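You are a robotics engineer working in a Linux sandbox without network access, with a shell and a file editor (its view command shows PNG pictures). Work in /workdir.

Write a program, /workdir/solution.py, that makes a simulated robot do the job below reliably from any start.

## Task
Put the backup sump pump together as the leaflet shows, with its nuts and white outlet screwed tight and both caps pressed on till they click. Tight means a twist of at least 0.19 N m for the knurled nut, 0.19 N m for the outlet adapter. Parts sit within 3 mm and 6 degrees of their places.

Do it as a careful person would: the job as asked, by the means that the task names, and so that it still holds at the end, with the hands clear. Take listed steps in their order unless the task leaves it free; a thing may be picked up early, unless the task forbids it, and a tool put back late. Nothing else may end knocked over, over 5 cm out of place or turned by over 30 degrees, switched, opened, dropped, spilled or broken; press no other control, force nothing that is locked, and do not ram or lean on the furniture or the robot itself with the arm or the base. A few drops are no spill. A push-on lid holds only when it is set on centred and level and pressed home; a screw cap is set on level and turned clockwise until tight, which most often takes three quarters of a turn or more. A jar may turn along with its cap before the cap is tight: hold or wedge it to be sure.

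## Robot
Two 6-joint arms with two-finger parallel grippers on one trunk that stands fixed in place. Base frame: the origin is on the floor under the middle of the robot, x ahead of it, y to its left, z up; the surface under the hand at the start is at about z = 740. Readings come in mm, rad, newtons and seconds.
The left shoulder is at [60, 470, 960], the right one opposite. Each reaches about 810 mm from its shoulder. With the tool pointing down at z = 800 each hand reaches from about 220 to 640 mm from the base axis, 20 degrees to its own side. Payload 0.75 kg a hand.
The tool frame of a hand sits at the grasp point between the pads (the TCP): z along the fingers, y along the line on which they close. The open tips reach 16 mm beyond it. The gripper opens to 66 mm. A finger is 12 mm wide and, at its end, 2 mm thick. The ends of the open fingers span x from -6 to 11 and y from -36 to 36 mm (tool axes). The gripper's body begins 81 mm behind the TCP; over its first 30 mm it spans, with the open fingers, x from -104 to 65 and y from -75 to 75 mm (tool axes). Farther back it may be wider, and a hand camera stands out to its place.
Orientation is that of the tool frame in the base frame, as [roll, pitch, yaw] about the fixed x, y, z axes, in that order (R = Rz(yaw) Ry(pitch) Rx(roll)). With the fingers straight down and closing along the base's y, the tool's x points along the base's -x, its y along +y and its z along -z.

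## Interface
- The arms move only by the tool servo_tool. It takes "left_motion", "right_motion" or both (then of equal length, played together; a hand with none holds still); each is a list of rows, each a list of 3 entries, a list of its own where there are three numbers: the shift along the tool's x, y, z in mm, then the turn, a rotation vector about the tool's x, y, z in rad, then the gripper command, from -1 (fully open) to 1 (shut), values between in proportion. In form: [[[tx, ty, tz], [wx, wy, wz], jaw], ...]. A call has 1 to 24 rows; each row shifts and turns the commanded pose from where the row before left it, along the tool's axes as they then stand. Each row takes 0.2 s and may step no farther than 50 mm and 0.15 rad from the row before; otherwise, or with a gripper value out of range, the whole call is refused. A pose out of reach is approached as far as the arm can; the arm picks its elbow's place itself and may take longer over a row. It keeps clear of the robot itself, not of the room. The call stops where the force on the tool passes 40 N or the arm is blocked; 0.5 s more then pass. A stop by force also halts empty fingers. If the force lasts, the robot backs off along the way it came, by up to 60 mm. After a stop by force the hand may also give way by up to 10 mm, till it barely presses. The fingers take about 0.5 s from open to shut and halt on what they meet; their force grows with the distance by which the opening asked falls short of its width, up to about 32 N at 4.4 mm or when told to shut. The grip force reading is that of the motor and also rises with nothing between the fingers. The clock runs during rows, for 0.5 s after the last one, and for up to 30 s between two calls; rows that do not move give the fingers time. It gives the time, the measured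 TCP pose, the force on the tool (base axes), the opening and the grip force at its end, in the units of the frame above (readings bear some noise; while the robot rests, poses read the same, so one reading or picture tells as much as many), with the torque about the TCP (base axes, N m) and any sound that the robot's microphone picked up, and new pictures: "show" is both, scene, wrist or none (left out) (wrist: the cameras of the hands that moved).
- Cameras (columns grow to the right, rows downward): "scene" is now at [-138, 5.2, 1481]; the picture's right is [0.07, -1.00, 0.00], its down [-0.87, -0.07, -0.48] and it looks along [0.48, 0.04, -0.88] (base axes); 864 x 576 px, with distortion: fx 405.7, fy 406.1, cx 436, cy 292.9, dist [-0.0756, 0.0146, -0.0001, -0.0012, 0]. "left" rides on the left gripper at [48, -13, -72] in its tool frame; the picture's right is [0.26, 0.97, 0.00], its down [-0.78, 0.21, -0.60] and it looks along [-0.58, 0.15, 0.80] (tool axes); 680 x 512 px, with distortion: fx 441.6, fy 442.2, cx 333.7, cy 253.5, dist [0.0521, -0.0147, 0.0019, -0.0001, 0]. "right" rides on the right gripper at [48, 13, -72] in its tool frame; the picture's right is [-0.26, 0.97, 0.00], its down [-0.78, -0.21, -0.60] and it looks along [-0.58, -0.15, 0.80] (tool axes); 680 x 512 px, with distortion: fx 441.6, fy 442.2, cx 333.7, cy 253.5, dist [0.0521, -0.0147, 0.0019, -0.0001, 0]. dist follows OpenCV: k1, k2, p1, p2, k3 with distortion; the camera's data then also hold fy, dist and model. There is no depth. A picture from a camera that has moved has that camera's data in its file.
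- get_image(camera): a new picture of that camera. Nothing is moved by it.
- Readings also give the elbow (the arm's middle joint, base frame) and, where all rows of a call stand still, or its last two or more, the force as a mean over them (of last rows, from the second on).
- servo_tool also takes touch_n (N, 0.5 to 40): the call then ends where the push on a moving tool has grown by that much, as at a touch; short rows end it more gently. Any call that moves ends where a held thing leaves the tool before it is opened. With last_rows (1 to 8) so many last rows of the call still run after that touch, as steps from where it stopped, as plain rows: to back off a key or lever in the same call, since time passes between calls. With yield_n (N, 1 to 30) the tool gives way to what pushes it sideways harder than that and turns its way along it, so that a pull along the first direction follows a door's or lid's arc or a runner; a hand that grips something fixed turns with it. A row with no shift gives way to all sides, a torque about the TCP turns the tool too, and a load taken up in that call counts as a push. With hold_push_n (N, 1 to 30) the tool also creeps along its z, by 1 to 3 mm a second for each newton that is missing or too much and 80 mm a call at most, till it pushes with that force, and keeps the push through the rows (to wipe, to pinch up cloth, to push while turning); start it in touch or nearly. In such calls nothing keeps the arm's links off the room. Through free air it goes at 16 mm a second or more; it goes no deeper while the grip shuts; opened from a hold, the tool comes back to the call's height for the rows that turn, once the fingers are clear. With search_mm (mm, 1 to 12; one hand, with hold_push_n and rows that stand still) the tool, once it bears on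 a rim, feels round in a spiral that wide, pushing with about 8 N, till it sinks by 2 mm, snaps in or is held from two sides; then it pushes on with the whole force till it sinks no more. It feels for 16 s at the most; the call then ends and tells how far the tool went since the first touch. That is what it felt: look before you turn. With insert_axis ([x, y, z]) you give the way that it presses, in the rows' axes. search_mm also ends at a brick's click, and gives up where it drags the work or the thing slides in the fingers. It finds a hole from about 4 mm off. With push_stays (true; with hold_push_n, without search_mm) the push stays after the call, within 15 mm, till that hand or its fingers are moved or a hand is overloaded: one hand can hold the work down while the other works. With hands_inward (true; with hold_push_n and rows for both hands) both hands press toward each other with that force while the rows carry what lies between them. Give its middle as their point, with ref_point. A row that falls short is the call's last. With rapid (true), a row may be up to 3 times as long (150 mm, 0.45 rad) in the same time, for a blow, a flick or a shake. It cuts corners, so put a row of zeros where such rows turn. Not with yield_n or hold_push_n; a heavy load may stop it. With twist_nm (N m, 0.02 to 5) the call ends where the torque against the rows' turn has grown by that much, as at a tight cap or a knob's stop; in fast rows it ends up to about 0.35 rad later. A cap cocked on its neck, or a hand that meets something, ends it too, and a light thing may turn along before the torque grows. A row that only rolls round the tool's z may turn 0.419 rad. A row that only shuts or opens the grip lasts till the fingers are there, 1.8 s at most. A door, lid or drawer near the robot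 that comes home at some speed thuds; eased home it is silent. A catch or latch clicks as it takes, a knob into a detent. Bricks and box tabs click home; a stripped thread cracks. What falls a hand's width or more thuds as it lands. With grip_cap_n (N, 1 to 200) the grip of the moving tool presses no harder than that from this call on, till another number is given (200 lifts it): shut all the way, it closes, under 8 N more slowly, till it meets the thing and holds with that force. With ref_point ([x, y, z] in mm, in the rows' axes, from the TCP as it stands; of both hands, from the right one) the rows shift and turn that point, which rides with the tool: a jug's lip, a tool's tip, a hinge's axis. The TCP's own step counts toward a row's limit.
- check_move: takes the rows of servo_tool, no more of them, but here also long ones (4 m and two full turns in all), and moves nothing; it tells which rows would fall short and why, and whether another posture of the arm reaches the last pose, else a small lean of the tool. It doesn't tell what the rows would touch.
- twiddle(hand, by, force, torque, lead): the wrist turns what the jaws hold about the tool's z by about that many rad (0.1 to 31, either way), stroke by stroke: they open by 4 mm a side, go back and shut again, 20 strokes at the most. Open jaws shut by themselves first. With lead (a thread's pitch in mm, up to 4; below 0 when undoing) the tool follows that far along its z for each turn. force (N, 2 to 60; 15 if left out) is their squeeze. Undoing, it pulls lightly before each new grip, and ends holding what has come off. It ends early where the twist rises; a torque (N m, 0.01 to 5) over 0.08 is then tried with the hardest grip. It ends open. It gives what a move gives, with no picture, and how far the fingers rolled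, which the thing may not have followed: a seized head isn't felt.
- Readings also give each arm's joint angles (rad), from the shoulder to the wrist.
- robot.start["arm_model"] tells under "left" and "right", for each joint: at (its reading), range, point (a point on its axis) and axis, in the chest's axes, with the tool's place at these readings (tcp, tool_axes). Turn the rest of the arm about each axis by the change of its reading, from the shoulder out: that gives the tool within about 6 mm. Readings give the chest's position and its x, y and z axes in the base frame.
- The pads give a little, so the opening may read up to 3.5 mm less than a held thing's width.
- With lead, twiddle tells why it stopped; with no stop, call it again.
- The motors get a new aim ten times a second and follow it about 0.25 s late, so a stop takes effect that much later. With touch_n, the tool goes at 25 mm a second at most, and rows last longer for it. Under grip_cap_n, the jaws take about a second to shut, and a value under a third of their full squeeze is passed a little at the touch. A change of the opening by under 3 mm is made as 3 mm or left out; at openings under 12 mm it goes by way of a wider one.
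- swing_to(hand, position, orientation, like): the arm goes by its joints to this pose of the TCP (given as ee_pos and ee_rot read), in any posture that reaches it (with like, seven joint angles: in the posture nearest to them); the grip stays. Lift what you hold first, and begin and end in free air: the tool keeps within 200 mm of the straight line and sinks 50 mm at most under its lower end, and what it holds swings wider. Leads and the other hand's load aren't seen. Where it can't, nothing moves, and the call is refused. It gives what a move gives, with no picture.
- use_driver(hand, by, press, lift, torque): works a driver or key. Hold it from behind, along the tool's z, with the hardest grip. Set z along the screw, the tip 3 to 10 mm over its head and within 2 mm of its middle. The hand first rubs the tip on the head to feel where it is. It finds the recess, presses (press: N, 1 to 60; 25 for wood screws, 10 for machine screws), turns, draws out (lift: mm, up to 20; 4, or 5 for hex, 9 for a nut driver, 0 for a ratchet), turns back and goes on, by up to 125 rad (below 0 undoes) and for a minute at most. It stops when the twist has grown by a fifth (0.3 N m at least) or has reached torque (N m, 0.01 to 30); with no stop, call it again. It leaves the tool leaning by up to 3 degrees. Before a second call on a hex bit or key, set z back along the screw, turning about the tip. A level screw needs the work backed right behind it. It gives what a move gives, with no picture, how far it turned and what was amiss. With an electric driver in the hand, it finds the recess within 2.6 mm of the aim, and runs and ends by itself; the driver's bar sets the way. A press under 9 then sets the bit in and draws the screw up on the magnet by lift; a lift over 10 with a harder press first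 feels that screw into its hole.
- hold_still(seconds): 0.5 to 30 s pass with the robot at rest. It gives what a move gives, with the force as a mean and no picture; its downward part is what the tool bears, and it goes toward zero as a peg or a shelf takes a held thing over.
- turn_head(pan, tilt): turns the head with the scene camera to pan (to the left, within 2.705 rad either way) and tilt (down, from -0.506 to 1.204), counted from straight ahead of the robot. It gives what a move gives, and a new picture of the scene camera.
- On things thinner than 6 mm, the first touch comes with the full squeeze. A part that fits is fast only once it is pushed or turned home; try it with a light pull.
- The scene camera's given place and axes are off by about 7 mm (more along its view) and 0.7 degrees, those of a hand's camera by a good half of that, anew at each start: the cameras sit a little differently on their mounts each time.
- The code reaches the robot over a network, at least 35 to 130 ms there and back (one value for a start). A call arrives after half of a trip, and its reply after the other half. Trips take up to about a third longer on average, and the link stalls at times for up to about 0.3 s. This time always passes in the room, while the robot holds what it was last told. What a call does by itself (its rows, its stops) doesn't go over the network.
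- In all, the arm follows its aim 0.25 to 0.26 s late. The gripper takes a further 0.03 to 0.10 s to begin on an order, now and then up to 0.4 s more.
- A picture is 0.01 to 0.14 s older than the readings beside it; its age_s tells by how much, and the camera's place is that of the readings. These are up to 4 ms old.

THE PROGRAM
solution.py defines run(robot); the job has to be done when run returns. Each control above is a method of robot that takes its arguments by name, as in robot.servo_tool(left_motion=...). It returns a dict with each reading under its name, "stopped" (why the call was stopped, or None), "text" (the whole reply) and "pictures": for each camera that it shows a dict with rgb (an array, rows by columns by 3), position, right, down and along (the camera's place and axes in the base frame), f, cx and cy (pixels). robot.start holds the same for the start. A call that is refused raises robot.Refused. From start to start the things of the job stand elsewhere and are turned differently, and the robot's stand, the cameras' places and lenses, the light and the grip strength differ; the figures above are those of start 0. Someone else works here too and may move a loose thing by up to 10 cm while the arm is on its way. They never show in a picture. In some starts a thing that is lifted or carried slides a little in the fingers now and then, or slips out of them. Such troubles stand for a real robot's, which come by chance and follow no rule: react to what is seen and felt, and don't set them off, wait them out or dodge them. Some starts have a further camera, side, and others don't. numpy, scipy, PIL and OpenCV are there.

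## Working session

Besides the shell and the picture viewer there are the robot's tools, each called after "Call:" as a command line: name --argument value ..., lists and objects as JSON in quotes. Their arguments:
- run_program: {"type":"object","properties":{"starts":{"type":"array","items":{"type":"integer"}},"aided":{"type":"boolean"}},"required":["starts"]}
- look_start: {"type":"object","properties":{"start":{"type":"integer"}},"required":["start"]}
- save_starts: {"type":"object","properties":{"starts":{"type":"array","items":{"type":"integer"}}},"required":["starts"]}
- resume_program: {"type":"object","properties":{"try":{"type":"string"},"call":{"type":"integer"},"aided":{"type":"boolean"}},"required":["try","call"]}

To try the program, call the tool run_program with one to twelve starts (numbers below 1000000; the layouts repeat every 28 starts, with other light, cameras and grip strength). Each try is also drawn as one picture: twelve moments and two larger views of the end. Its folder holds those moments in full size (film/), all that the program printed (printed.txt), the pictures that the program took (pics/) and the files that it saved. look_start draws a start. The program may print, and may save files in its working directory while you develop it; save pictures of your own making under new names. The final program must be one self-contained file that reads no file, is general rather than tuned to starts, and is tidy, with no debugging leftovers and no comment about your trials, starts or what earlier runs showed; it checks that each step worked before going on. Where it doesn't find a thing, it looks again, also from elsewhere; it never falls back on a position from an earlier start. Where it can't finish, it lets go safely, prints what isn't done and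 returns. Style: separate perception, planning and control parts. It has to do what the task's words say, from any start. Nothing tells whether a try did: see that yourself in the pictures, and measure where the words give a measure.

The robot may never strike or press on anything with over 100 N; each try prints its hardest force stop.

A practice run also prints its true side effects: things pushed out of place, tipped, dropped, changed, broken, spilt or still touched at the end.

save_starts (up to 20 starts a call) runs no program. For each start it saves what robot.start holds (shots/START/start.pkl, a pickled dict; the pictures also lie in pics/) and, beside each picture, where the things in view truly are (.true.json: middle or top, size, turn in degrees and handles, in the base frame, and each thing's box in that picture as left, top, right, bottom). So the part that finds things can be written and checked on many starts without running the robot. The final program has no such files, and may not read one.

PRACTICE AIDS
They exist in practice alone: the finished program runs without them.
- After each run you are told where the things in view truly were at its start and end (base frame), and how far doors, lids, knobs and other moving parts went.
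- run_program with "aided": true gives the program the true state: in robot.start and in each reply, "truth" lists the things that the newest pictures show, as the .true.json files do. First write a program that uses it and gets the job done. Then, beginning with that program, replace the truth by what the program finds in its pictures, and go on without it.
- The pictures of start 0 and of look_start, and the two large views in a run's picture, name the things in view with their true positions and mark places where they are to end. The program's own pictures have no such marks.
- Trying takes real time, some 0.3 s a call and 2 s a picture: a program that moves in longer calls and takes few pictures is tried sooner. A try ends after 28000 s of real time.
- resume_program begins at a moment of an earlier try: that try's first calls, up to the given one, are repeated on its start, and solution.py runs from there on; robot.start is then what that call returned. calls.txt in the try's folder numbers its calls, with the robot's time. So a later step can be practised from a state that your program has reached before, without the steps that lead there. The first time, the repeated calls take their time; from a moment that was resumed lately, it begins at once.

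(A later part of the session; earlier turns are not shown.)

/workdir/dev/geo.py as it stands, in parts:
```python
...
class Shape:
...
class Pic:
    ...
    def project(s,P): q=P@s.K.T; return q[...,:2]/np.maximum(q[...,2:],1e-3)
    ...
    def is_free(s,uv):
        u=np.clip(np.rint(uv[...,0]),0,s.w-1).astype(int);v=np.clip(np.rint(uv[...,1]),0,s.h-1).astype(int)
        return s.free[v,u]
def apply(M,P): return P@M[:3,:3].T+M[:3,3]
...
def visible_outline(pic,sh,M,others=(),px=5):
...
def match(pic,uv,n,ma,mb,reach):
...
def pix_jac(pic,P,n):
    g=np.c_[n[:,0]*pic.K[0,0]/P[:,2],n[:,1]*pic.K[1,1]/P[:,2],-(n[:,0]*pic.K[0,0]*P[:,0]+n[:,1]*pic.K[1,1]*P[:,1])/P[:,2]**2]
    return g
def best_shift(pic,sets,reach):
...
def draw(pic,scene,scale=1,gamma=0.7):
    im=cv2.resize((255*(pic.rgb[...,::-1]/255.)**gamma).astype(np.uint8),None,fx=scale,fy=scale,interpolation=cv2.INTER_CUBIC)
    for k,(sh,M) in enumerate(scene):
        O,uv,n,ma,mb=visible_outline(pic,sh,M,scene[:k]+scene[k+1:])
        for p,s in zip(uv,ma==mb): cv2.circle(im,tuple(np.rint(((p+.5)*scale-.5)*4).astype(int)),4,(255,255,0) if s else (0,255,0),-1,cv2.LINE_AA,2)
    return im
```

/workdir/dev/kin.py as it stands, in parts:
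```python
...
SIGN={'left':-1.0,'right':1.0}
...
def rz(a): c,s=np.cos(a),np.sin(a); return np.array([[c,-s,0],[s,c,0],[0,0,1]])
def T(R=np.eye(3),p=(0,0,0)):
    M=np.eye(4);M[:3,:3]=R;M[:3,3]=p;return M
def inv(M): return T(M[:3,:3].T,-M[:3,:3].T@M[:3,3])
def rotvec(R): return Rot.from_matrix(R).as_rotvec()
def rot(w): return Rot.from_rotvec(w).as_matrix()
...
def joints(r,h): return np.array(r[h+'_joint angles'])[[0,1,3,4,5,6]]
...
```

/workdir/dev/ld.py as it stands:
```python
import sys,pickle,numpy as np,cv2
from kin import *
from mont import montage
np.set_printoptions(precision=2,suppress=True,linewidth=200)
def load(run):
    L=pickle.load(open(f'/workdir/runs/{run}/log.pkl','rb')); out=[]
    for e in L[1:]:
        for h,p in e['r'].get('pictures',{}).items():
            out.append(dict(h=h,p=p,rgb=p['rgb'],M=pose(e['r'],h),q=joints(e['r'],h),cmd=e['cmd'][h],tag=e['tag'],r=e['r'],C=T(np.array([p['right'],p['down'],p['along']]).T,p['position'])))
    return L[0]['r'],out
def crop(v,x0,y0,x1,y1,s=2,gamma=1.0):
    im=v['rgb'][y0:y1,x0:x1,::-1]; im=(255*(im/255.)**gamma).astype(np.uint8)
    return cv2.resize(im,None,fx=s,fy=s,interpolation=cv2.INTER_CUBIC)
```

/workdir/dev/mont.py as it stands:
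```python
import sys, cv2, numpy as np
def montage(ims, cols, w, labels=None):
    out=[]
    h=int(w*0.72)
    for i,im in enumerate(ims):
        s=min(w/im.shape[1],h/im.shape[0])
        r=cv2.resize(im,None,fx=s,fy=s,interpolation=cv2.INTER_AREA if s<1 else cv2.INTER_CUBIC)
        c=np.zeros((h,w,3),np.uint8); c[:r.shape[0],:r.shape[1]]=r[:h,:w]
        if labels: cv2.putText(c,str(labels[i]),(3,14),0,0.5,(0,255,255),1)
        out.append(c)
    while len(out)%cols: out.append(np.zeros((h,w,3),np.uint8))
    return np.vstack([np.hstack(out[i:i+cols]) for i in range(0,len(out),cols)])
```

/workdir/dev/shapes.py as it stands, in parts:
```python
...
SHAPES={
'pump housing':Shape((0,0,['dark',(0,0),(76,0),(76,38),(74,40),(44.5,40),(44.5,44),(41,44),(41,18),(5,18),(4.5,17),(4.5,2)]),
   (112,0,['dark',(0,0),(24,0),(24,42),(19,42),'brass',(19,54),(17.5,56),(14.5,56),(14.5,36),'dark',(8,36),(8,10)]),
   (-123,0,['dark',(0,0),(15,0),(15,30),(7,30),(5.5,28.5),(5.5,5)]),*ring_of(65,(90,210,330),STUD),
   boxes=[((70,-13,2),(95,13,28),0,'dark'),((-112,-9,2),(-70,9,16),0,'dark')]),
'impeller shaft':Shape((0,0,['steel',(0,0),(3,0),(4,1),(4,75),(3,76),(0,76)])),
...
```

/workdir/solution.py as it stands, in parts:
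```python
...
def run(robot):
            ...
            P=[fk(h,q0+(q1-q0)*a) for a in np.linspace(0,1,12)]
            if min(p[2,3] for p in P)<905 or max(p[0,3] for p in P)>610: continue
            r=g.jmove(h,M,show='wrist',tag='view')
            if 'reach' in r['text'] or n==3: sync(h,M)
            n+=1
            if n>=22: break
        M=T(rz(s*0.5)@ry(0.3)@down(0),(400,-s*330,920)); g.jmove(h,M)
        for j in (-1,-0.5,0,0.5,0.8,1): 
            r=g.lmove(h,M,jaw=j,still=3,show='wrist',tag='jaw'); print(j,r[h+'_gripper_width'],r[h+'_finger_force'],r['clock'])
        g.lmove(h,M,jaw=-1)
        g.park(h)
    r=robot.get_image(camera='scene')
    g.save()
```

View /workdir/view/a.png

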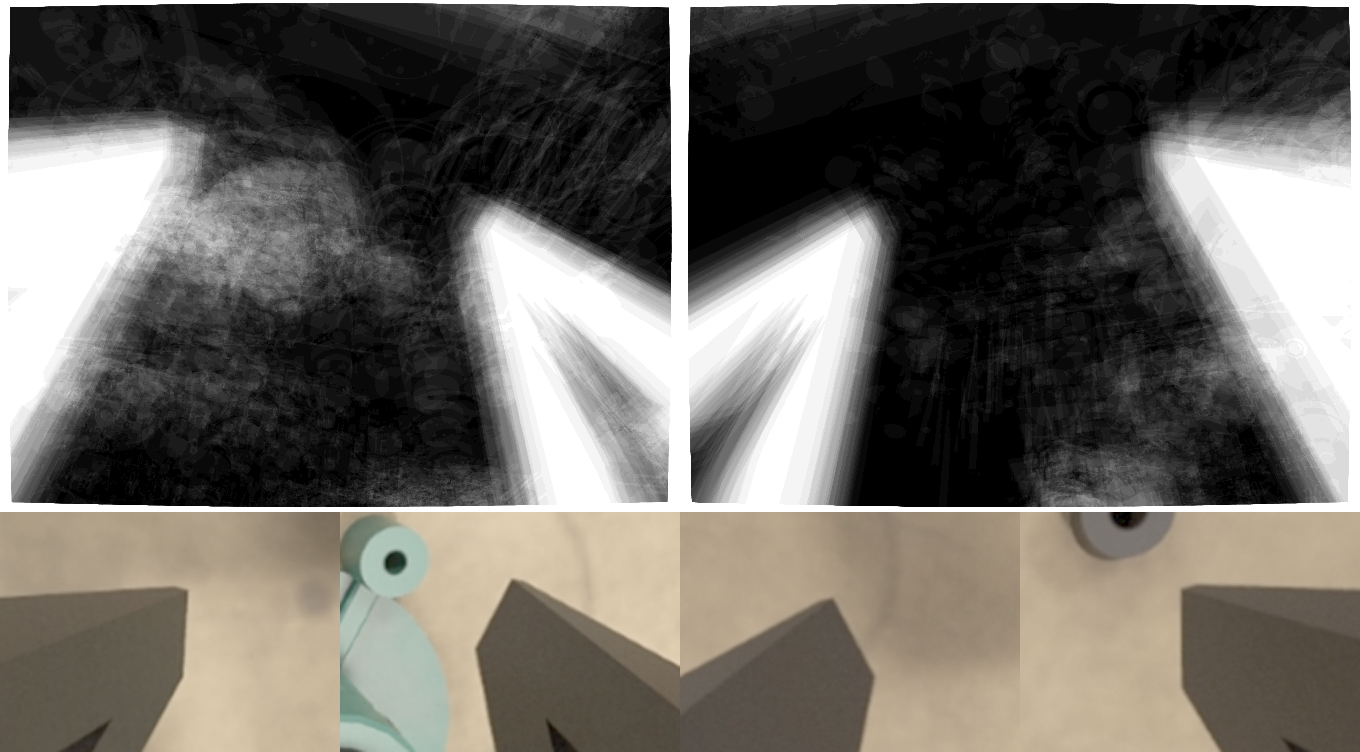

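```bash
cd /workdir/dev; cat > fitfinger.py <<'E'
from ld import *
from geo import *
from scipy.optimize import least_squares
def nominal(h):
    s=SIGN[h]; R=rz(s*np.radians(14.8))@np.array([[0,-0.803,-0.596],[1,0,0],[0,-0.596,0.803]]); u,_,v=np.linalg.svd(R)
    return T(u@v,(48,13*s,-72))
def edges(g,w):
    xl,xh,t,a,b,c,e=g; L=45; out=[]
    for s in(-1,1):
        P=lambda x,y,z:np.array([x,s*(w/2+y),z])
        out+=[(P(xl,0,16),P(xh,0,16),5,s),(P(xh,t,16),P(xh+a*L,t+b*L,16-L),16,s),(P(xl,0,16),P(xl-c*L,e*L,16-L),16,s)]
    return out
def pts(g,w):
    P=[];D=[];C=[]
    for A,B,n,s in edges(g,w):
        u=(np.arange(n)+.7)/(n+.4); P.append(A+np.outer(u,B-A));D.append(np.tile(B-A,(n,1)));C.append(np.tile([0,s*(w/2+6),-12],(n,1)))
    return np.vstack(P),np.vstack(D),np.vstack(C)
data=[];keys={}
for run in['008_start3','008_start9','008_start18']:
    st,V=load(run)
    for v in V:
        w=v['r'][v['h']+'_gripper_width']
        if v['tag']=='jaw' and w>25: data.append((keys.setdefault((run,v['h']),len(keys)),v['h'],w,Pic(v['p'])))
for s in range(28):
    d=pickle.load(open(f'../shots/{s}/start.pkl','rb'))
    for h in SIGN: data.append((keys.setdefault((s,h),len(keys)),h,66,Pic(d['pictures'][h])))
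g=np.array([-6,6,2,.2,.4,.2,0]);X=np.zeros((len(keys),6))
def cam(h,x): return inv(nominal(h)@T(rot(x[3:]),x[:3]))
def samples(g,x,h,w,pic):
    P,D,C=pts(g,w);M=cam(h,x);uv=pic.project(apply(M,P));t=pic.project(apply(M,P+D*.01))-uv
    n=np.c_[-t[:,1],t[:,0]]/np.linalg.norm(t,axis=1,keepdims=True); n*=np.sign(((uv-pic.project(apply(M,C)))*n).sum(1))[:,None]
    return uv,n,np.full(len(uv),2),np.zeros(len(uv),int)
from scipy.sparse import lil_matrix
for it,reach in enumerate((35,25,20,12,8,5,4)):
    obs=[]
    for k,h,w,pic in data:
        uv,n,ma,mb=samples(g,X[k],h,w,pic); d,W=match(pic,uv,n,ma,mb,reach); W=W*(W>0.6)*pic.is_free(uv)
        obs.append((uv+n*d[:,None],n,W))
    def res(z):
        gg=z[:7];XX=z[7:].reshape(-1,6)
        r=[((pic.project(apply(cam(h,XX[k]),pts(gg,w)[0]))-o[0])*o[1]).sum(1)*o[2]/max(.5,reach/8) for (k,h,w,pic),o in zip(data,obs)]
        return np.r_[np.concatenate(r),(XX/[2.5,2.5,3.5,.005,.005,.005]).ravel()]
    S=lil_matrix((len(data)*74+X.size,7+X.size),dtype=int)
    for i,(k,*_) in enumerate(data): S[i*74:i*74+74,:7]=1;S[i*74:i*74+74,7+6*k:13+6*k]=1
    for i in range(X.size): S[len(data)*74+i,7+i]=1
    o=least_squares(res,np.r_[g,X.ravel()],jac_sparsity=S,loss='soft_l1',x_scale='jac',max_nfev=15)
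    g=o.x[:7];X=o.x[7:].reshape(-1,6); print(reach,np.round(g,3).tolist(),np.median(np.abs(o.fun[o.fun!=0])),X.mean(0),X.std(0)*[1,1,1,57,57,57])
print(X[:6]*[1,1,1,57,57,57]); print(nominal('left'))
ims=[]
for k,h,w,pic in data[:6]:
    im=pic.rgb[...,::-1].copy()
    for p in samples(g,X[k],h,w,pic)[0]: cv2.circle(im,tuple(np.rint(p).astype(int)),1,(0,255,0),-1)
    ims.append(im)
cv2.imwrite('../view/a.png',montage(ims,3,600))
pickle.dump({k:X[i] for k,i in keys.items()},open('mounts.pkl','wb'))
E
timeout 500 python3 fitfinger.py
```

```text
35 [-2.141, 7.642, 3.228, 0.203, 0.422, 0.347, 0.087] 0.10987449381517245 [-0.05 -0.11  0.03  0.    0.    0.  ] [2.18 2.1  4.89 0.05 0.08 0.22]
25 [-1.833, 7.96, 2.453, 0.203, 0.432, 0.359, 0.1] 0.059742046029672265 [-0.04  0.03 -0.41  0.    0.   -0.  ] [2.36 2.36 5.63 0.06 0.06 0.35]
20 [-1.835, 7.965, 2.453, 0.204, 0.429, 0.355, 0.098] 0.05555789309401924 [-0.   -0.01 -0.23  0.    0.   -0.  ] [2.37 2.39 5.84 0.06 0.07 0.38]
12 [-1.813, 7.959, 2.472, 0.205, 0.424, 0.352, 0.096] 0.06151953750466471 [-0.03 -0.02 -0.14  0.    0.   -0.  ] [2.37 2.33 5.82 0.1  0.12 0.43]
8 [-1.812, 7.968, 2.408, 0.205, 0.423, 0.352, 0.096] 0.06963091372739963 [-0.08 -0.   -0.16  0.    0.   -0.  ] [2.37 2.27 5.79 0.14 0.22 0.42]
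5 [-1.813, 7.987, 2.301, 0.204, 0.424, 0.353, 0.096] 0.08588235080209353 [-0.15  0.01 -0.16 -0.    0.   -0.  ] [2.4  2.24 5.77 0.18 0.28 0.42]
4 [-1.818, 7.992, 2.272, 0.204, 0.424, 0.354, 0.097] 0.10019452328021125 [-0.18  0.   -0.16 -0.    0.   -0.  ] [2.42 2.24 5.77 0.2  0.31 0.4 ]
[[  0.84   2.2   -0.94   0.09  -0.12  -0.3 ]
 [ -3.17   0.12  10.71  -0.22  -0.05   0.25]
 [ -0.53   0.18   8.23  -0.14   0.12  -0.25]
 [  2.58   2.93  -0.26  -0.03  -0.39   0.23]
 [  2.56  -2.61   6.22   0.26   0.39  -0.27]
 [ -1.9    1.34 -10.11  -0.15  -0.02  -0.39]]
[[  0.26  -0.78  -0.58  48.  ]
 [  0.97   0.21   0.15 -13.  ]
 [  0.    -0.6    0.8  -72.  ]
 [  0.     0.     0.     1.  ]]
```

View /workdir/view/a.png

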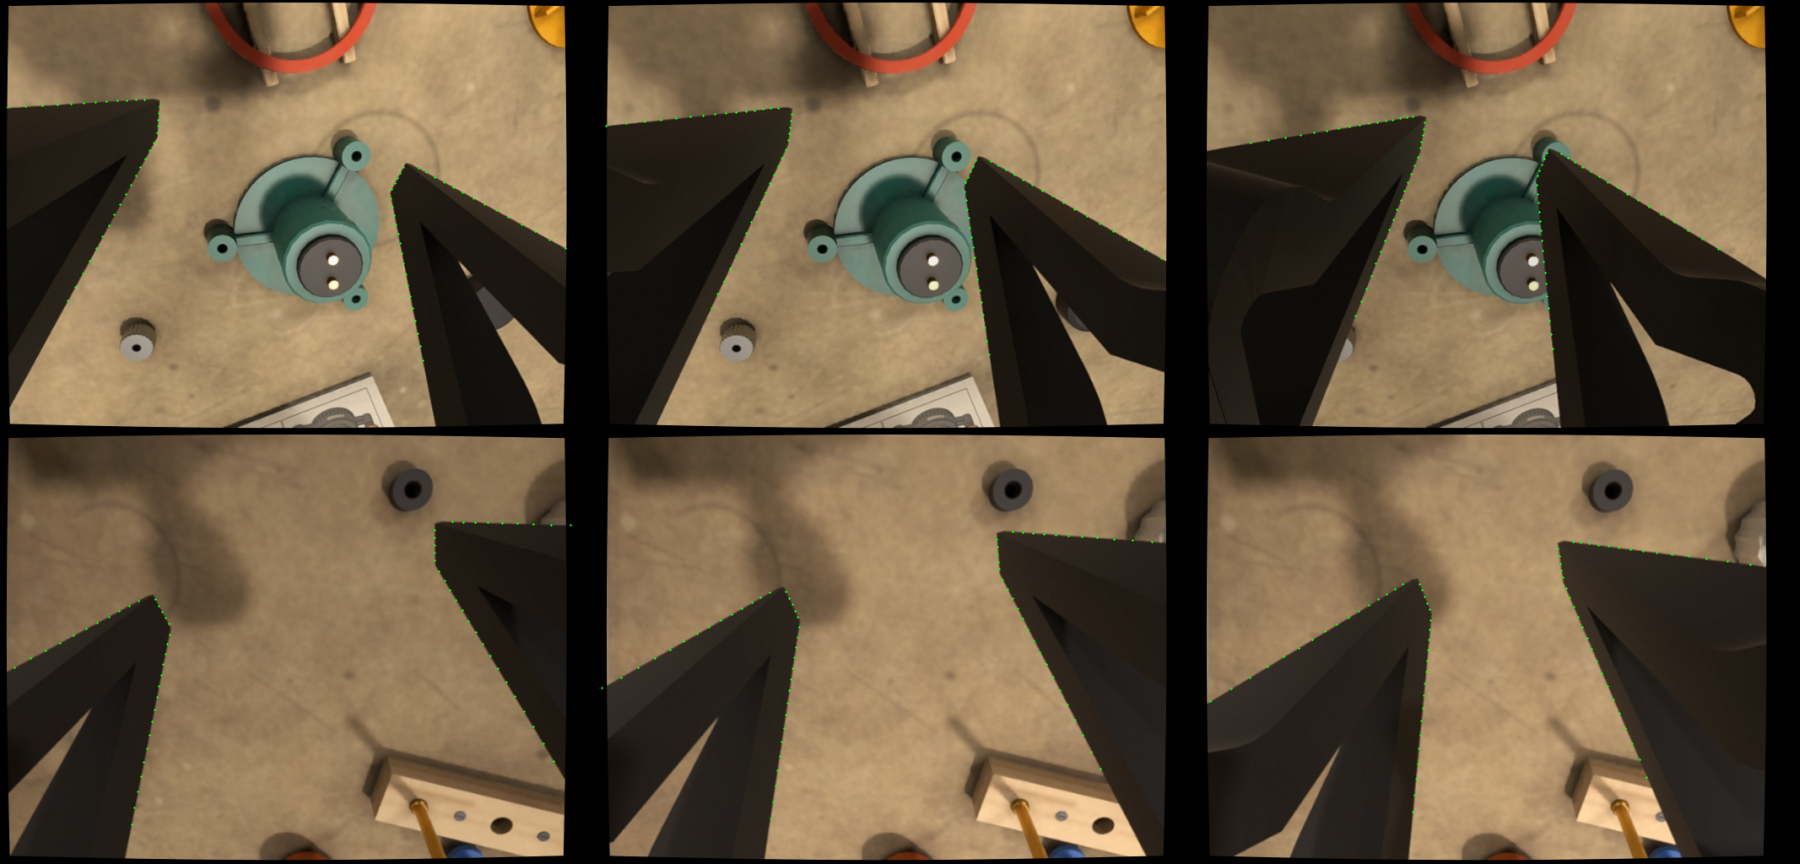

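```bash
cd /workdir/dev; cat >> geo.py <<'E'
def nominal(h):
    s=SIGN[h]; R=rz(s*np.radians(14.8))@np.array([[0,-0.803,-0.596],[1,0,0],[0,-0.596,0.803]]); u,_,v=np.linalg.svd(R)
    return T(u@v,(48,13*s,-72))
def finger_section(L): return [(-1.8-.354*L,.097*L),(8+.204*L,.097*L),(8+.204*L,2.3+.424*L),(-1.8-.354*L,2.3+.424*L)]
def finger_mask(pic,mount,w,grow=4):
    m=np.zeros((pic.h,pic.w),np.uint8);M=inv(mount)
    for s in(-1,1):
        P=np.array([(x,s*(w/2+y),16-L) for L in(0,80) for x,y in finger_section(L)])
        B=np.array([(x,s*(w/2+y),z) for x,z in((15,-32),(26,-44),(30,-56),(30,-70),(-10,-70),(-10,-32)) for y in(8,34)])
        for Q in(P,B):
            cv2.fillConvexPoly(m,cv2.convexHull(np.clip(pic.project(apply(M,Q)),-9000,9000).astype(np.int32)),1)
    return cv2.dilate(m,np.ones((2*grow+1,)*2,np.uint8))>0
def finger_points(w):
    P=[];D=[];C=[]
    for s in(-1,1):
        c=lambda i,L:np.array([finger_section(L)[i][0],s*(w/2+finger_section(L)[i][1]),16-L])
        for A,B,n in((c(0,0),c(1,0),5),(c(2,0),c(2,45),16),(c(0,0),c(0,45),16)):
            u=(np.arange(n)+.7)/(n+.4); P.append(A+np.outer(u,B-A));D.append(np.tile(B-A,(n,1)));C.append(np.tile([0,s*(w/2+6),-12],(n,1)))
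    return np.vstack(P),np.vstack(D),np.vstack(C)
def fit_mount(h,pics):
    from scipy.optimize import least_squares
    x=np.zeros(6);P,D,C=finger_points(66)
    cam=lambda x:nominal(h)@T(rot(x[3:]),x[:3])
    for reach in(40,30,20,12,8,5,4):
        M=inv(cam(x));obs=[]
        for pic in pics:
            uv=pic.project(apply(M,P));t=pic.project(apply(M,P+D*.01))-uv
            n=np.c_[-t[:,1],t[:,0]]/np.linalg.norm(t,axis=1,keepdims=True); n*=np.sign(((uv-pic.project(apply(M,C)))*n).sum(1))[:,None]
            d,W=match(pic,uv,n,np.full(len(uv),2),np.zeros(len(uv),int),reach); obs.append((uv+n*d[:,None],n,W*(W>0.6)*pic.is_free(uv)))
        x=least_squares(lambda x:np.r_[np.concatenate([((pic.project(apply(inv(cam(x)),P))-o[0])*o[1]).sum(1)*o[2]/max(.5,reach/8) for o in obs]),x/[2.5,2.5,6,.006,.006,.006]],x,loss='soft_l1',x_scale='jac').x
    return cam(x)
E
cat > ba.py <<'E'
from ld import *
from geo import *
OFF={'pump housing':(-1,0),'pump motor':(0,10)}
def items(st):
    out=[]
    for t in st['truth']:
        if t['name']=='seal ring' and t['tilt']: continue
        R=rz(np.radians(t['yaw'])); c=np.array([*t['centre'][:2],t['foot_top_z'][0]])-R@[*OFF.get(t['name'],(0,0)),0]
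        out.append([t['name'],T(R,c)])
    return out
def rack(it):
    d=dict(it); c=(d['impeller shaft'][:3,3]+d['float rod'][:3,3])/2
    return Shape((0,0,['wood',(0,0),(0.001,0.001)]),boxes=[((-15,-80,0),(15,80,20),0,'wood')]),T(np.eye(3),(c[0],c[1],740))
def scene_of(it,C): return [(SHAPES[n],inv(C)@M) for n,M in it]+[(RK[0],inv(C)@RK[1])]
def inview(pic,sc):
    ks=[]
    for k,(sh,M) in enumerate(sc[:-1]):
        c=apply(M,np.array([0,0,sh.height/2]));uv=pic.project(c);r=sh.radius*pic.f/max(c[2],1)
        if 30<c[2]<520 and -r<uv[0]<pic.w+r and -r<uv[1]<pic.h+r: ks.append(k)
    return ks
def outlines(pic,sc): 
    o={k:visible_outline(pic,*sc[k],sc[:k]+sc[k+1:]) for k in inview(pic,sc)}
    return {k:v for k,v in o.items() if len(v[0])>4}
def fit_cam(pic,it,C,C0,reaches):
    for reach in reaches:
        sc=scene_of(it,C);Js=[];ds=[];Ws=[]
        for k,(O,uv,n,ma,mb) in outlines(pic,sc).items():
            d,W=match(pic,uv,n,ma,mb,reach);P=apply(sc[k][1],O[:,:3]);g=pix_jac(pic,P,n)
            Js.append(-np.c_[g,np.cross(P,g)]);ds.append(d);Ws.append(W)
        if not Js: return C,0,0
        J,d,W=np.vstack(Js),np.concatenate(ds),np.concatenate(Ws)
        D=inv(C0)@C;e=np.r_[D[:3,3],rotvec(D[:3,:3])];Pi=np.diag(1/np.array([8,8,8,.06,.06,.06])**2);x=np.zeros(6);s=max(.6,reach/5)
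        for _ in range(6):
            w=W/(1+((d-J@x)/s)**2)/s**2/8; x=np.linalg.solve(J.T@(J*w[:,None])+Pi,J.T@(w*d)-Pi@e)
        C=C@T(rot(x[3:]),x[:3])
    return C,np.mean((np.abs(d-J@x)<1.5)&(W>0)),len(d)
def prep(run):
    global RK
    st,V=load(run); it=items(st); RK=rack(it)
    V=[v for v in V if v['h'] in SIGN and v['r'][v['h']+'_gripper_width']>60]
    for v in V: v['pic']=Pic(v['p'])
    mounts={h:fit_mount(h,[v['pic'] for v in V if v['h']==h][:6]) for h in SIGN}
    for v in V: v['pic'].free&=~finger_mask(v['pic'],mounts[v['h']],66); v['C0']=v['M']@mounts[v['h']]
    return st,V,it,mounts
def coarse(v,it):
    pic=v['pic'];C=v['C0'];o=outlines(pic,scene_of(it,C))
    if not o: return C
    d,sc=best_shift(pic,[x[1:] for x in o.values()],70)
    return C@T(rot([d[1]/pic.f,-d[0]/pic.f,0]))
if __name__=='__main__':
    run=sys.argv[1]; st,V,it,mounts=prep(run); ims=[];out=[]
    for i,v in enumerate(V):
        C,q,n=fit_cam(v['pic'],it,coarse(v,it),v['C0'],(24,18,12,8,6,4,3))
        Tt=C@inv(mounts[v['h']]); out.append((C,q,n))
        print(i,v['h'],round(q,2),n,Tt[:3,3]-v['M'][:3,3],np.degrees(rotvec(Tt[:3,:3]@v['M'][:3,:3].T)))
        ims.append(draw(v['pic'],scene_of(it,C)[:-1]))
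    pickle.dump(out,open(f'cams_{run}.pkl','wb'))
    cv2.imwrite('../view/a.png',montage([ims[i] for i in map(int,sys.argv[2:])],3,680))
E
time timeout 500 python3 ba.py 008_start3 0 1 3 4 24 26
```

```text
0 left 0.66 779 [ -0.39  -7.52 -11.27] [ 4.04 -1.18 -0.79]
1 left 0.51 1026 [ 8.44 -6.81 -3.92] [ 2.22 -1.73 -0.65]
2 left 0.53 1045 [  1.84  -4.84 -11.98] [ 5.78 -2.25 -0.69]
3 left 0.74 734 [ 1.82 -3.87 -1.6 ] [ 3.42 -0.64 -1.94]
4 left 0.51 701 [10.99  3.04 -5.61] [ 1.43 -0.21  1.3 ]
5 left 0.55 697 [ 9.77 -5.95  2.35] [ 2.07 -0.23 -1.27]
6 left 0.44 978 [ 4.86 -4.88 -8.45] [ 0.62  1.78 -0.28]
7 left 0.72 719 [4.15 1.56 2.95] [ 3.58 -1.1  -0.64]
8 left 0.54 698 [  3.1  -11.13  -0.79] [ 6.41 -1.32 -0.84]
9 left 0.65 665 [ 3.55 -5.71 -7.77] [ 2.76 -2.08 -0.45]
10 left 0.57 997 [  4.97  -6.64 -12.68] [ 5.41 -1.91 -0.33]
11 left 0.49 561 [-3.07 -0.65 -1.54] [ 0.96 -0.9  -2.76]
12 left 0.62 975 [ 0.36 -6.97 -8.42] [ 3.08 -2.29 -0.15]
13 left 0.46 1027 [ 3.23 -6.58 -0.99] [ 5.13 -2.66  0.5 ]
14 left 0.42 1097 [ 7.52 -6.27 -3.4 ] [ 2.5  -1.37 -0.9 ]
15 left 0.68 592 [ 0.52 -0.77 -3.86] [ 3.87 -0.59 -1.67]
16 left 0.62 770 [ 2.47 -6.37 -7.6 ] [ 2.99 -2.86 -0.26]
17 left 0.54 937 [  4.27  -5.38 -11.49] [ 3.66 -2.15 -0.65]
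18 left 0.52 1052 [  5.63  -6.42 -12.97] [ 5.73 -1.53 -0.66]
19 left 0.61 727 [-0.89 -1.47 -2.14] [ 2.25  0.12 -2.65]
20 left 0.48 857 [ 3.21 -7.26 -7.95] [ 4.87 -2.83  1.11]
21 left 0.65 751 [ -4.23  -8.64 -12.36] [ 3.71 -0.12 -1.3 ]
22 left 0.64 614 [ 2.59  3.64 -0.45] [ 4.2  -1.1  -1.37]
23 right 0.5 1027 [ 1.56 -8.89 -4.25] [-0.69  1.53 -2.37]
24 right 0.45 1277 [ -2.88  -9.67 -11.65] [ 1.75  0.89 -1.25]
25 right 0.47 947 [ -3.47 -21.66  -9.39] [ 3.   -0.32  1.04]
26 right 0.62 550 [2.09 4.2  0.17] [-1.76  1.39 -2.76]
27 right 0.44 929 [ 3.84 -7.83 -7.26] [-0.95  1.19 -1.7 ]
28 right 0.38 985 [-2.46 -5.77 -4.26] [-0.39  1.62 -2.37]
29 right 0.49 1114 [-3.94 -5.39 -8.76] [ 1.05  0.24 -0.97]
30 right 0.82 484 [ 2.18 -3.66  3.64] [-0.3   1.67 -1.28]
31 right 0.47 1266 [-6.92 -9.64 -9.18] [ 2.75  0.09 -1.91]
32 right 0.57 996 [  5.05 -10.86  -6.06] [-0.65  1.72 -0.21]
33 right 0.44 1004 [  0.35 -15.63  -1.92] [ 1.17  0.89 -0.93]
34 right 0.65 689 [4.83 6.1  3.38] [-2.05  2.42 -2.33]
35 right 0.41 978 [ 2.75 -9.29 -0.84] [-0.28  3.22 -3.8 ]
36 right 0.58 966 [  2.83 -11.92  -6.3 ] [-0.14  1.73 -1.11]
37 right 0.5 1346 [-1.   -4.52  3.01] [-0.4   1.57 -1.73]
38 right 0.84 412 [2.27 0.52 0.8 ] [ 0.02  1.84 -2.39]
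39 right 0.49 926 [  7.48 -13.24  -0.29] [-0.5   3.19 -0.34]
40 right 0.46 1278 [-1.27 -6.82 -3.69] [ 0.64  1.39 -1.52]
41 right 0.46 1022 [-6.4  -8.54  1.49] [ 0.62 -0.01 -0.86]
42 right 0.8 554 [ 4.94 -3.6  -0.11] [ 0.07  1.43 -2.45]
43 right 0.55 912 [ 4.39 -3.67 -1.52] [-1.51  3.11 -3.43]
44 right 0.51 1006 [ 0.82 -8.3  -3.79] [-0.48  1.79 -1.9 ]
45 right 0.52 128 [ 1.73 -3.7  -2.39] [-0.12  0.86 -0.4 ]
real	0m17.168s
user	0m14.735s
sys	0m1.528s
```

View /workdir/view/a.png

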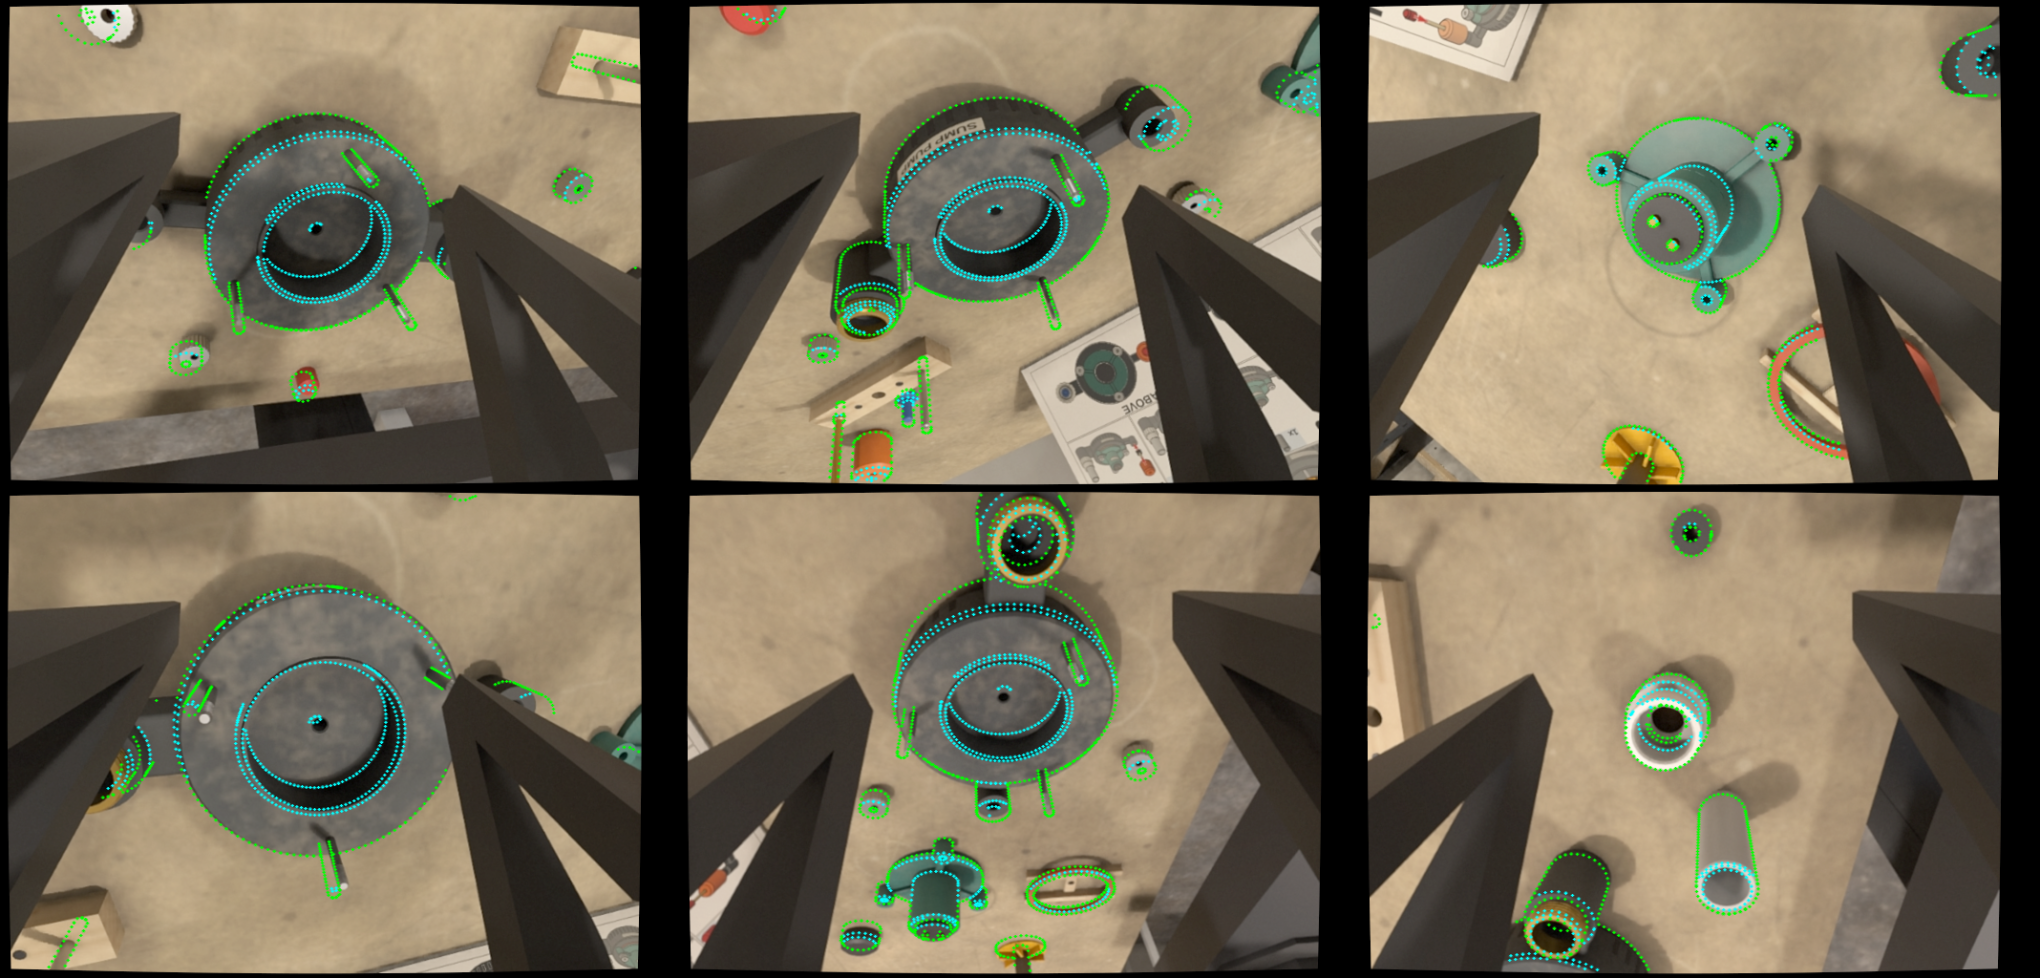

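```bash
cd /workdir/dev; cat > ba2.py <<'E'
import ba
from ba import *
import scipy.sparse as sp, os
runs=['007_start0','008_start3','008_start9','008_start18']
R={}
for run in runs:
    st,V,it,mounts=prep(run)
    if run=='007_start0': V=V[:13]+V[21:]
    R[run]=dict(V=V,it=it,rk=ba.RK,it0=[M.copy() for n,M in it],mounts=mounts)
    for v in V: v['C']=fit_cam(v['pic'],it,coarse(v,it),v['C0'],(24,14,8))[0]; v['p']=v['rgb']=None; v['r']={k:x for k,x in v['r'].items() if k!='pictures'}
idx={};val={}
def ix(key,n=1):
    if key not in idx: idx[key]=ix.n; ix.n+=n
    return idx[key]
ix.n=0
PV={}
for name,sh in SHAPES.items():
    rows=[]
    for x,y,r,z,_,_,b in sh.V:
        grp=round(np.hypot(x,y)); 
        rows.append((ix((name,grp,'r',r)),ix((name,grp,'z',z)),ix((name,grp,'R',grp)),ix((name,int(b),'t',round(np.degrees(np.arctan2(y,x)))))))
    PV[name]=np.array(rows)
ns=ix.n; V0={n:s.V.copy() for n,s in SHAPES.items()}
for n in OFF: ix((n,'off'),2)
nshape=ix.n
for run,D in R.items():
    for k in range(len(D['it'])): ix((run,'it',k),3)
    for i in range(len(D['V'])): ix((run,'cam',i),6)
X=np.zeros(ix.n);sig=np.full(ix.n,4.0)
for key,i in idx.items():
    if key[1]=='it': sig[i:i+3]=[.35,.35,.006]
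    elif key[1]=='cam': sig[i:i+6]=[8,8,8,.06,.06,.06]
    elif key[1]=='off': sig[i:i+2]=8
    elif key[2] in 'rzR' and key[3]==0: sig[i]=1e-3
    elif key[2]=='z' and key[3]==SHAPES[key[0]].height: sig[i]=.3
    elif key[2]=='t': sig[i]=1.0
    elif key[2]=='r': sig[i]=1.5
def update():
    for n,sh in SHAPES.items():
        v=V0[n];P=PV[n];R0=np.hypot(v[:,0],v[:,1]);u=v[:,:2]/np.maximum(R0,1e-9)[:,None]
        sh.V[:,:2]=v[:,:2]+u*X[P[:,2]][:,None]+u[:,::-1]*[-1,1]*X[P[:,3]][:,None]; sh.V[:,2]=v[:,2]+X[P[:,0]]*(v[:,2]>0); sh.V[:,3]=v[:,3]+X[P[:,1]]
        sh.F[:,:4]=sh.V[sh.vid[:,0],:4]; sh.F[:,4:6]=sh.V[sh.vid[:,1],2:4]
    for run,D in R.items():
        for k,e in enumerate(D['it']):
            x=X[idx[run,'it',k]:][:3]; o=X[idx[e[0],'off']:][:2] if e[0] in OFF else np.zeros(2)
            e[1]=D['it0'][k]@T(rz(x[2]),(*(x[:2]+o),0))
for reach in (14,12,10,8,8,6,6,5,4,4,3,3):
    I=[];Jx=[];Vv=[];ds=[];Ws=[];row=0
    for run,D in R.items():
        ba.RK=D['rk']
        for i,v in enumerate(D['V']):
            pic=v['pic'];sc=scene_of(D['it'],v['C']); E=inv(v['C0'])@v['C']; ci=idx[run,'cam',i]; X[ci:ci+6]=np.r_[E[:3,3],rotvec(E[:3,:3])]
            v['q']=[]
            for k,(O,uv,n,ma,mb) in outlines(pic,sc).items():
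                name=D['it'][k][0];M=sc[k][1]
                d,W=match(pic,uv,n,ma,mb,reach);P=apply(M,O[:,:3]);g=pix_jac(pic,P,n);gl=g@M[:3,:3]
                v['q']+=list((np.abs(d)<1.2)&(W>0))
                rr=row+np.arange(len(d));row+=len(d)
                def add(c,x): I.append(rr);Jx.append(np.broadcast_to(c,len(d)));Vv.append(x)
                for j,c in enumerate((-np.c_[g,np.cross(P,g)]).T): add(ci+j,c)
                ii=idx[run,'it',k]; add(ii,gl[:,0]);add(ii+1,gl[:,1]);add(ii+2,np.cross(O[:,:3],gl)[:,2])
                if name in OFF: add(idx[name,'off'],gl[:,0]);add(idx[name,'off']+1,gl[:,1])
                gr=gl[:,0]*np.cos(O[:,12])+gl[:,1]*np.sin(O[:,12])
                for col,f in((9,1-O[:,11]),(10,O[:,11])):
                    p=PV[name][O[:,col].astype(int)]; add(p[:,0],gr*f);add(p[:,1],gl[:,2]*f)
                u=V0[name][O[:,9].astype(int),:2];u=u/np.maximum(np.linalg.norm(u,axis=1,keepdims=True),1e-9)
                add(p[:,2],(gl[:,:2]*u).sum(1));add(p[:,3],(gl[:,:2]*u[:,::-1]*[-1,1]).sum(1))
                ds.append(d);Ws.append(W)
    J=sp.csr_matrix((np.concatenate(Vv),(np.concatenate(I),np.concatenate(Jx))),shape=(row,ix.n));d=np.concatenate(ds);W=np.concatenate(Ws);x=np.zeros(ix.n);s=max(.5,reach/5)
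    for _ in range(5):
        w=W/(1+((d-J@x)/s)**2)/s**2/8; H=(J.T@J.multiply(w[:,None])).toarray()+np.diag(1/sig**2); x=np.linalg.solve(H,J.T@(w*d)-X/sig**2)
    X+=x
    for run,D in R.items():
        for i,v in enumerate(D['V']): c=x[idx[run,'cam',i]:][:6]; v['C']=v['C']@T(rot(c[3:]),c[:3])
    update(); print(reach,np.mean((np.abs(d)<1)[W>0]).round(3),end='; ',flush=True)
Cov=np.linalg.inv(H);sd=np.sqrt(np.diag(Cov));last=None
for key,i in idx.items():
    if i>=nshape: break
    if key[0]!=last: print('\n'+key[0],end=': ');last=key[0]
    if key[1]=='off': print('OFF',np.array(OFF[key[0]])-X[i:i+2],end=' ')
    elif sd[i]<.4*sig[i] and key[3]!=0: print(f"[{key[1]}]"*(key[1]>0)+f"{key[2]}{key[3]:g}>{X[i]+(key[3] if key[2]!='t' else 0):.1f}",end=' ')
out={run:dict(mounts=D['mounts'],V=[dict({k:v[k] for k in('h','M','q','cmd','C','r')},q=joints(v['r'],v['h']),qual=np.mean(v['q']),n=len(v['q']),cov=Cov[np.ix_(*[np.arange(6)+idx[run,'cam',i]]*2)]) for i,v in enumerate(D['V'])]) for run,D in R.items()}
pickle.dump(out,open('ba2.pkl','wb'))
D=R['007_start0'];ba.RK=D['rk']
cv2.imwrite('../view/a.png',montage([draw(D['V'][i]['pic'],scene_of(D['it'],D['V'][i]['C'])[:-1],2)[::-1,::-1] for i in(10,12,17,31,44,47)],3,680))
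E
time timeout 570 python3 ba2.py
```

```text
14 0.315; 12 0.517; 10 0.696; 8 0.749; 8 0.77; 6 0.78; 6 0.79; 5 0.799; 4 0.811; 4 0.809; 3 0.828; 3 0.828; 
pump housing: r76>76.0 z38>43.6 r74>76.1 z40>43.1 r44.5>42.8 z44>47.0 r41>42.7 z18>22.3 r4.5>4.4 z17>22.8 [112]R112>118.1 [112]r24>24.9 [112]z42>49.3 [112]r19>19.6 [112]z54>60.1 [112]r17.5>14.7 [112]z56>61.6 [112]r14.5>14.7 [112]z36>38.7 [112]r8>9.1 [112]z10>8.8 [123]R123>116.1 [2]t180>0.0 [123]r15>14.9 [123]z30>29.3 [123]r7>6.4 [123]r5.5>6.5 [123]z28.5>27.6 [123]z5>7.4 [65]r3>2.7 [65]z40>45.7 [65]R65>64.0 [3]t90>0.0 [65]z83>82.2 [65]r2.2>1.9 [65]z84>83.9 [4]t-150>-0.0 [5]t-30>0.1 
impeller shaft: r3>2.7 r4>3.9 z1>1.5 z75>74.1 
impeller: r4.5>4.2 r38>37.9 z3>2.9 r11>11.9 z49.5>48.8 r9>10.0 
seal ring: r46>45.6 r53>53.0 z6>5.3 
pump motor: z6>-0.4 r55>55.0 z11>5.4 r26>27.8 z60>60.0 r24>19.9 z62>61.8 r19>19.9 z67>66.4 [65]r3.5>3.2 [65]R65>64.0 [1]t90>-0.3 [65]r10>10.1 [65]z18>19.5 [2]t-150>-0.2 [3]t-30>-0.2 [8]r2.5>2.9 [8]z67>67.8 [8]R8>8.0 [8]z73>72.6 [5]t180>-0.0 
check poppet: r7>6.2 z8>8.5 r13.5>13.3 z13>12.2 r6>5.8 z37>36.8 r5>5.1 
riser pipe: r13>13.0 r15.5>13.0 r16.5>16.7 z1>1.3 z79>78.8 
float rod: r4>3.9 z16>17.9 r6>6.5 z19>18.0 z134>133.6 r3>2.7 
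float bumper: r4.5>4.3 r11>11.0 z14>13.5 
float: r5>5.5 r19>18.8 r24>23.8 z5>4.7 z45>44.6 
knurled nut: r8>8.0 z4>16.1 r12.2>11.6 z17>16.4 r3.2>2.9 
terminal cap: r25>24.6 z16>16.8 r21>22.5 
outlet adapter: r25.3>25.8 z24>24.1 r21>21.5 z47>46.7 r17.5>18.0 r17>16.9 z46>45.2 z26>24.8 r12>10.7 z18>9.2 
float stop: r10.5>10.4 z16>15.6 r8>7.9 
pump housing: OFF [5.96 0.02] 
pump motor: OFF [-0.03 10.26] 
real	1m37.266s
user	1m33.568s
sys	0m4.072s
```

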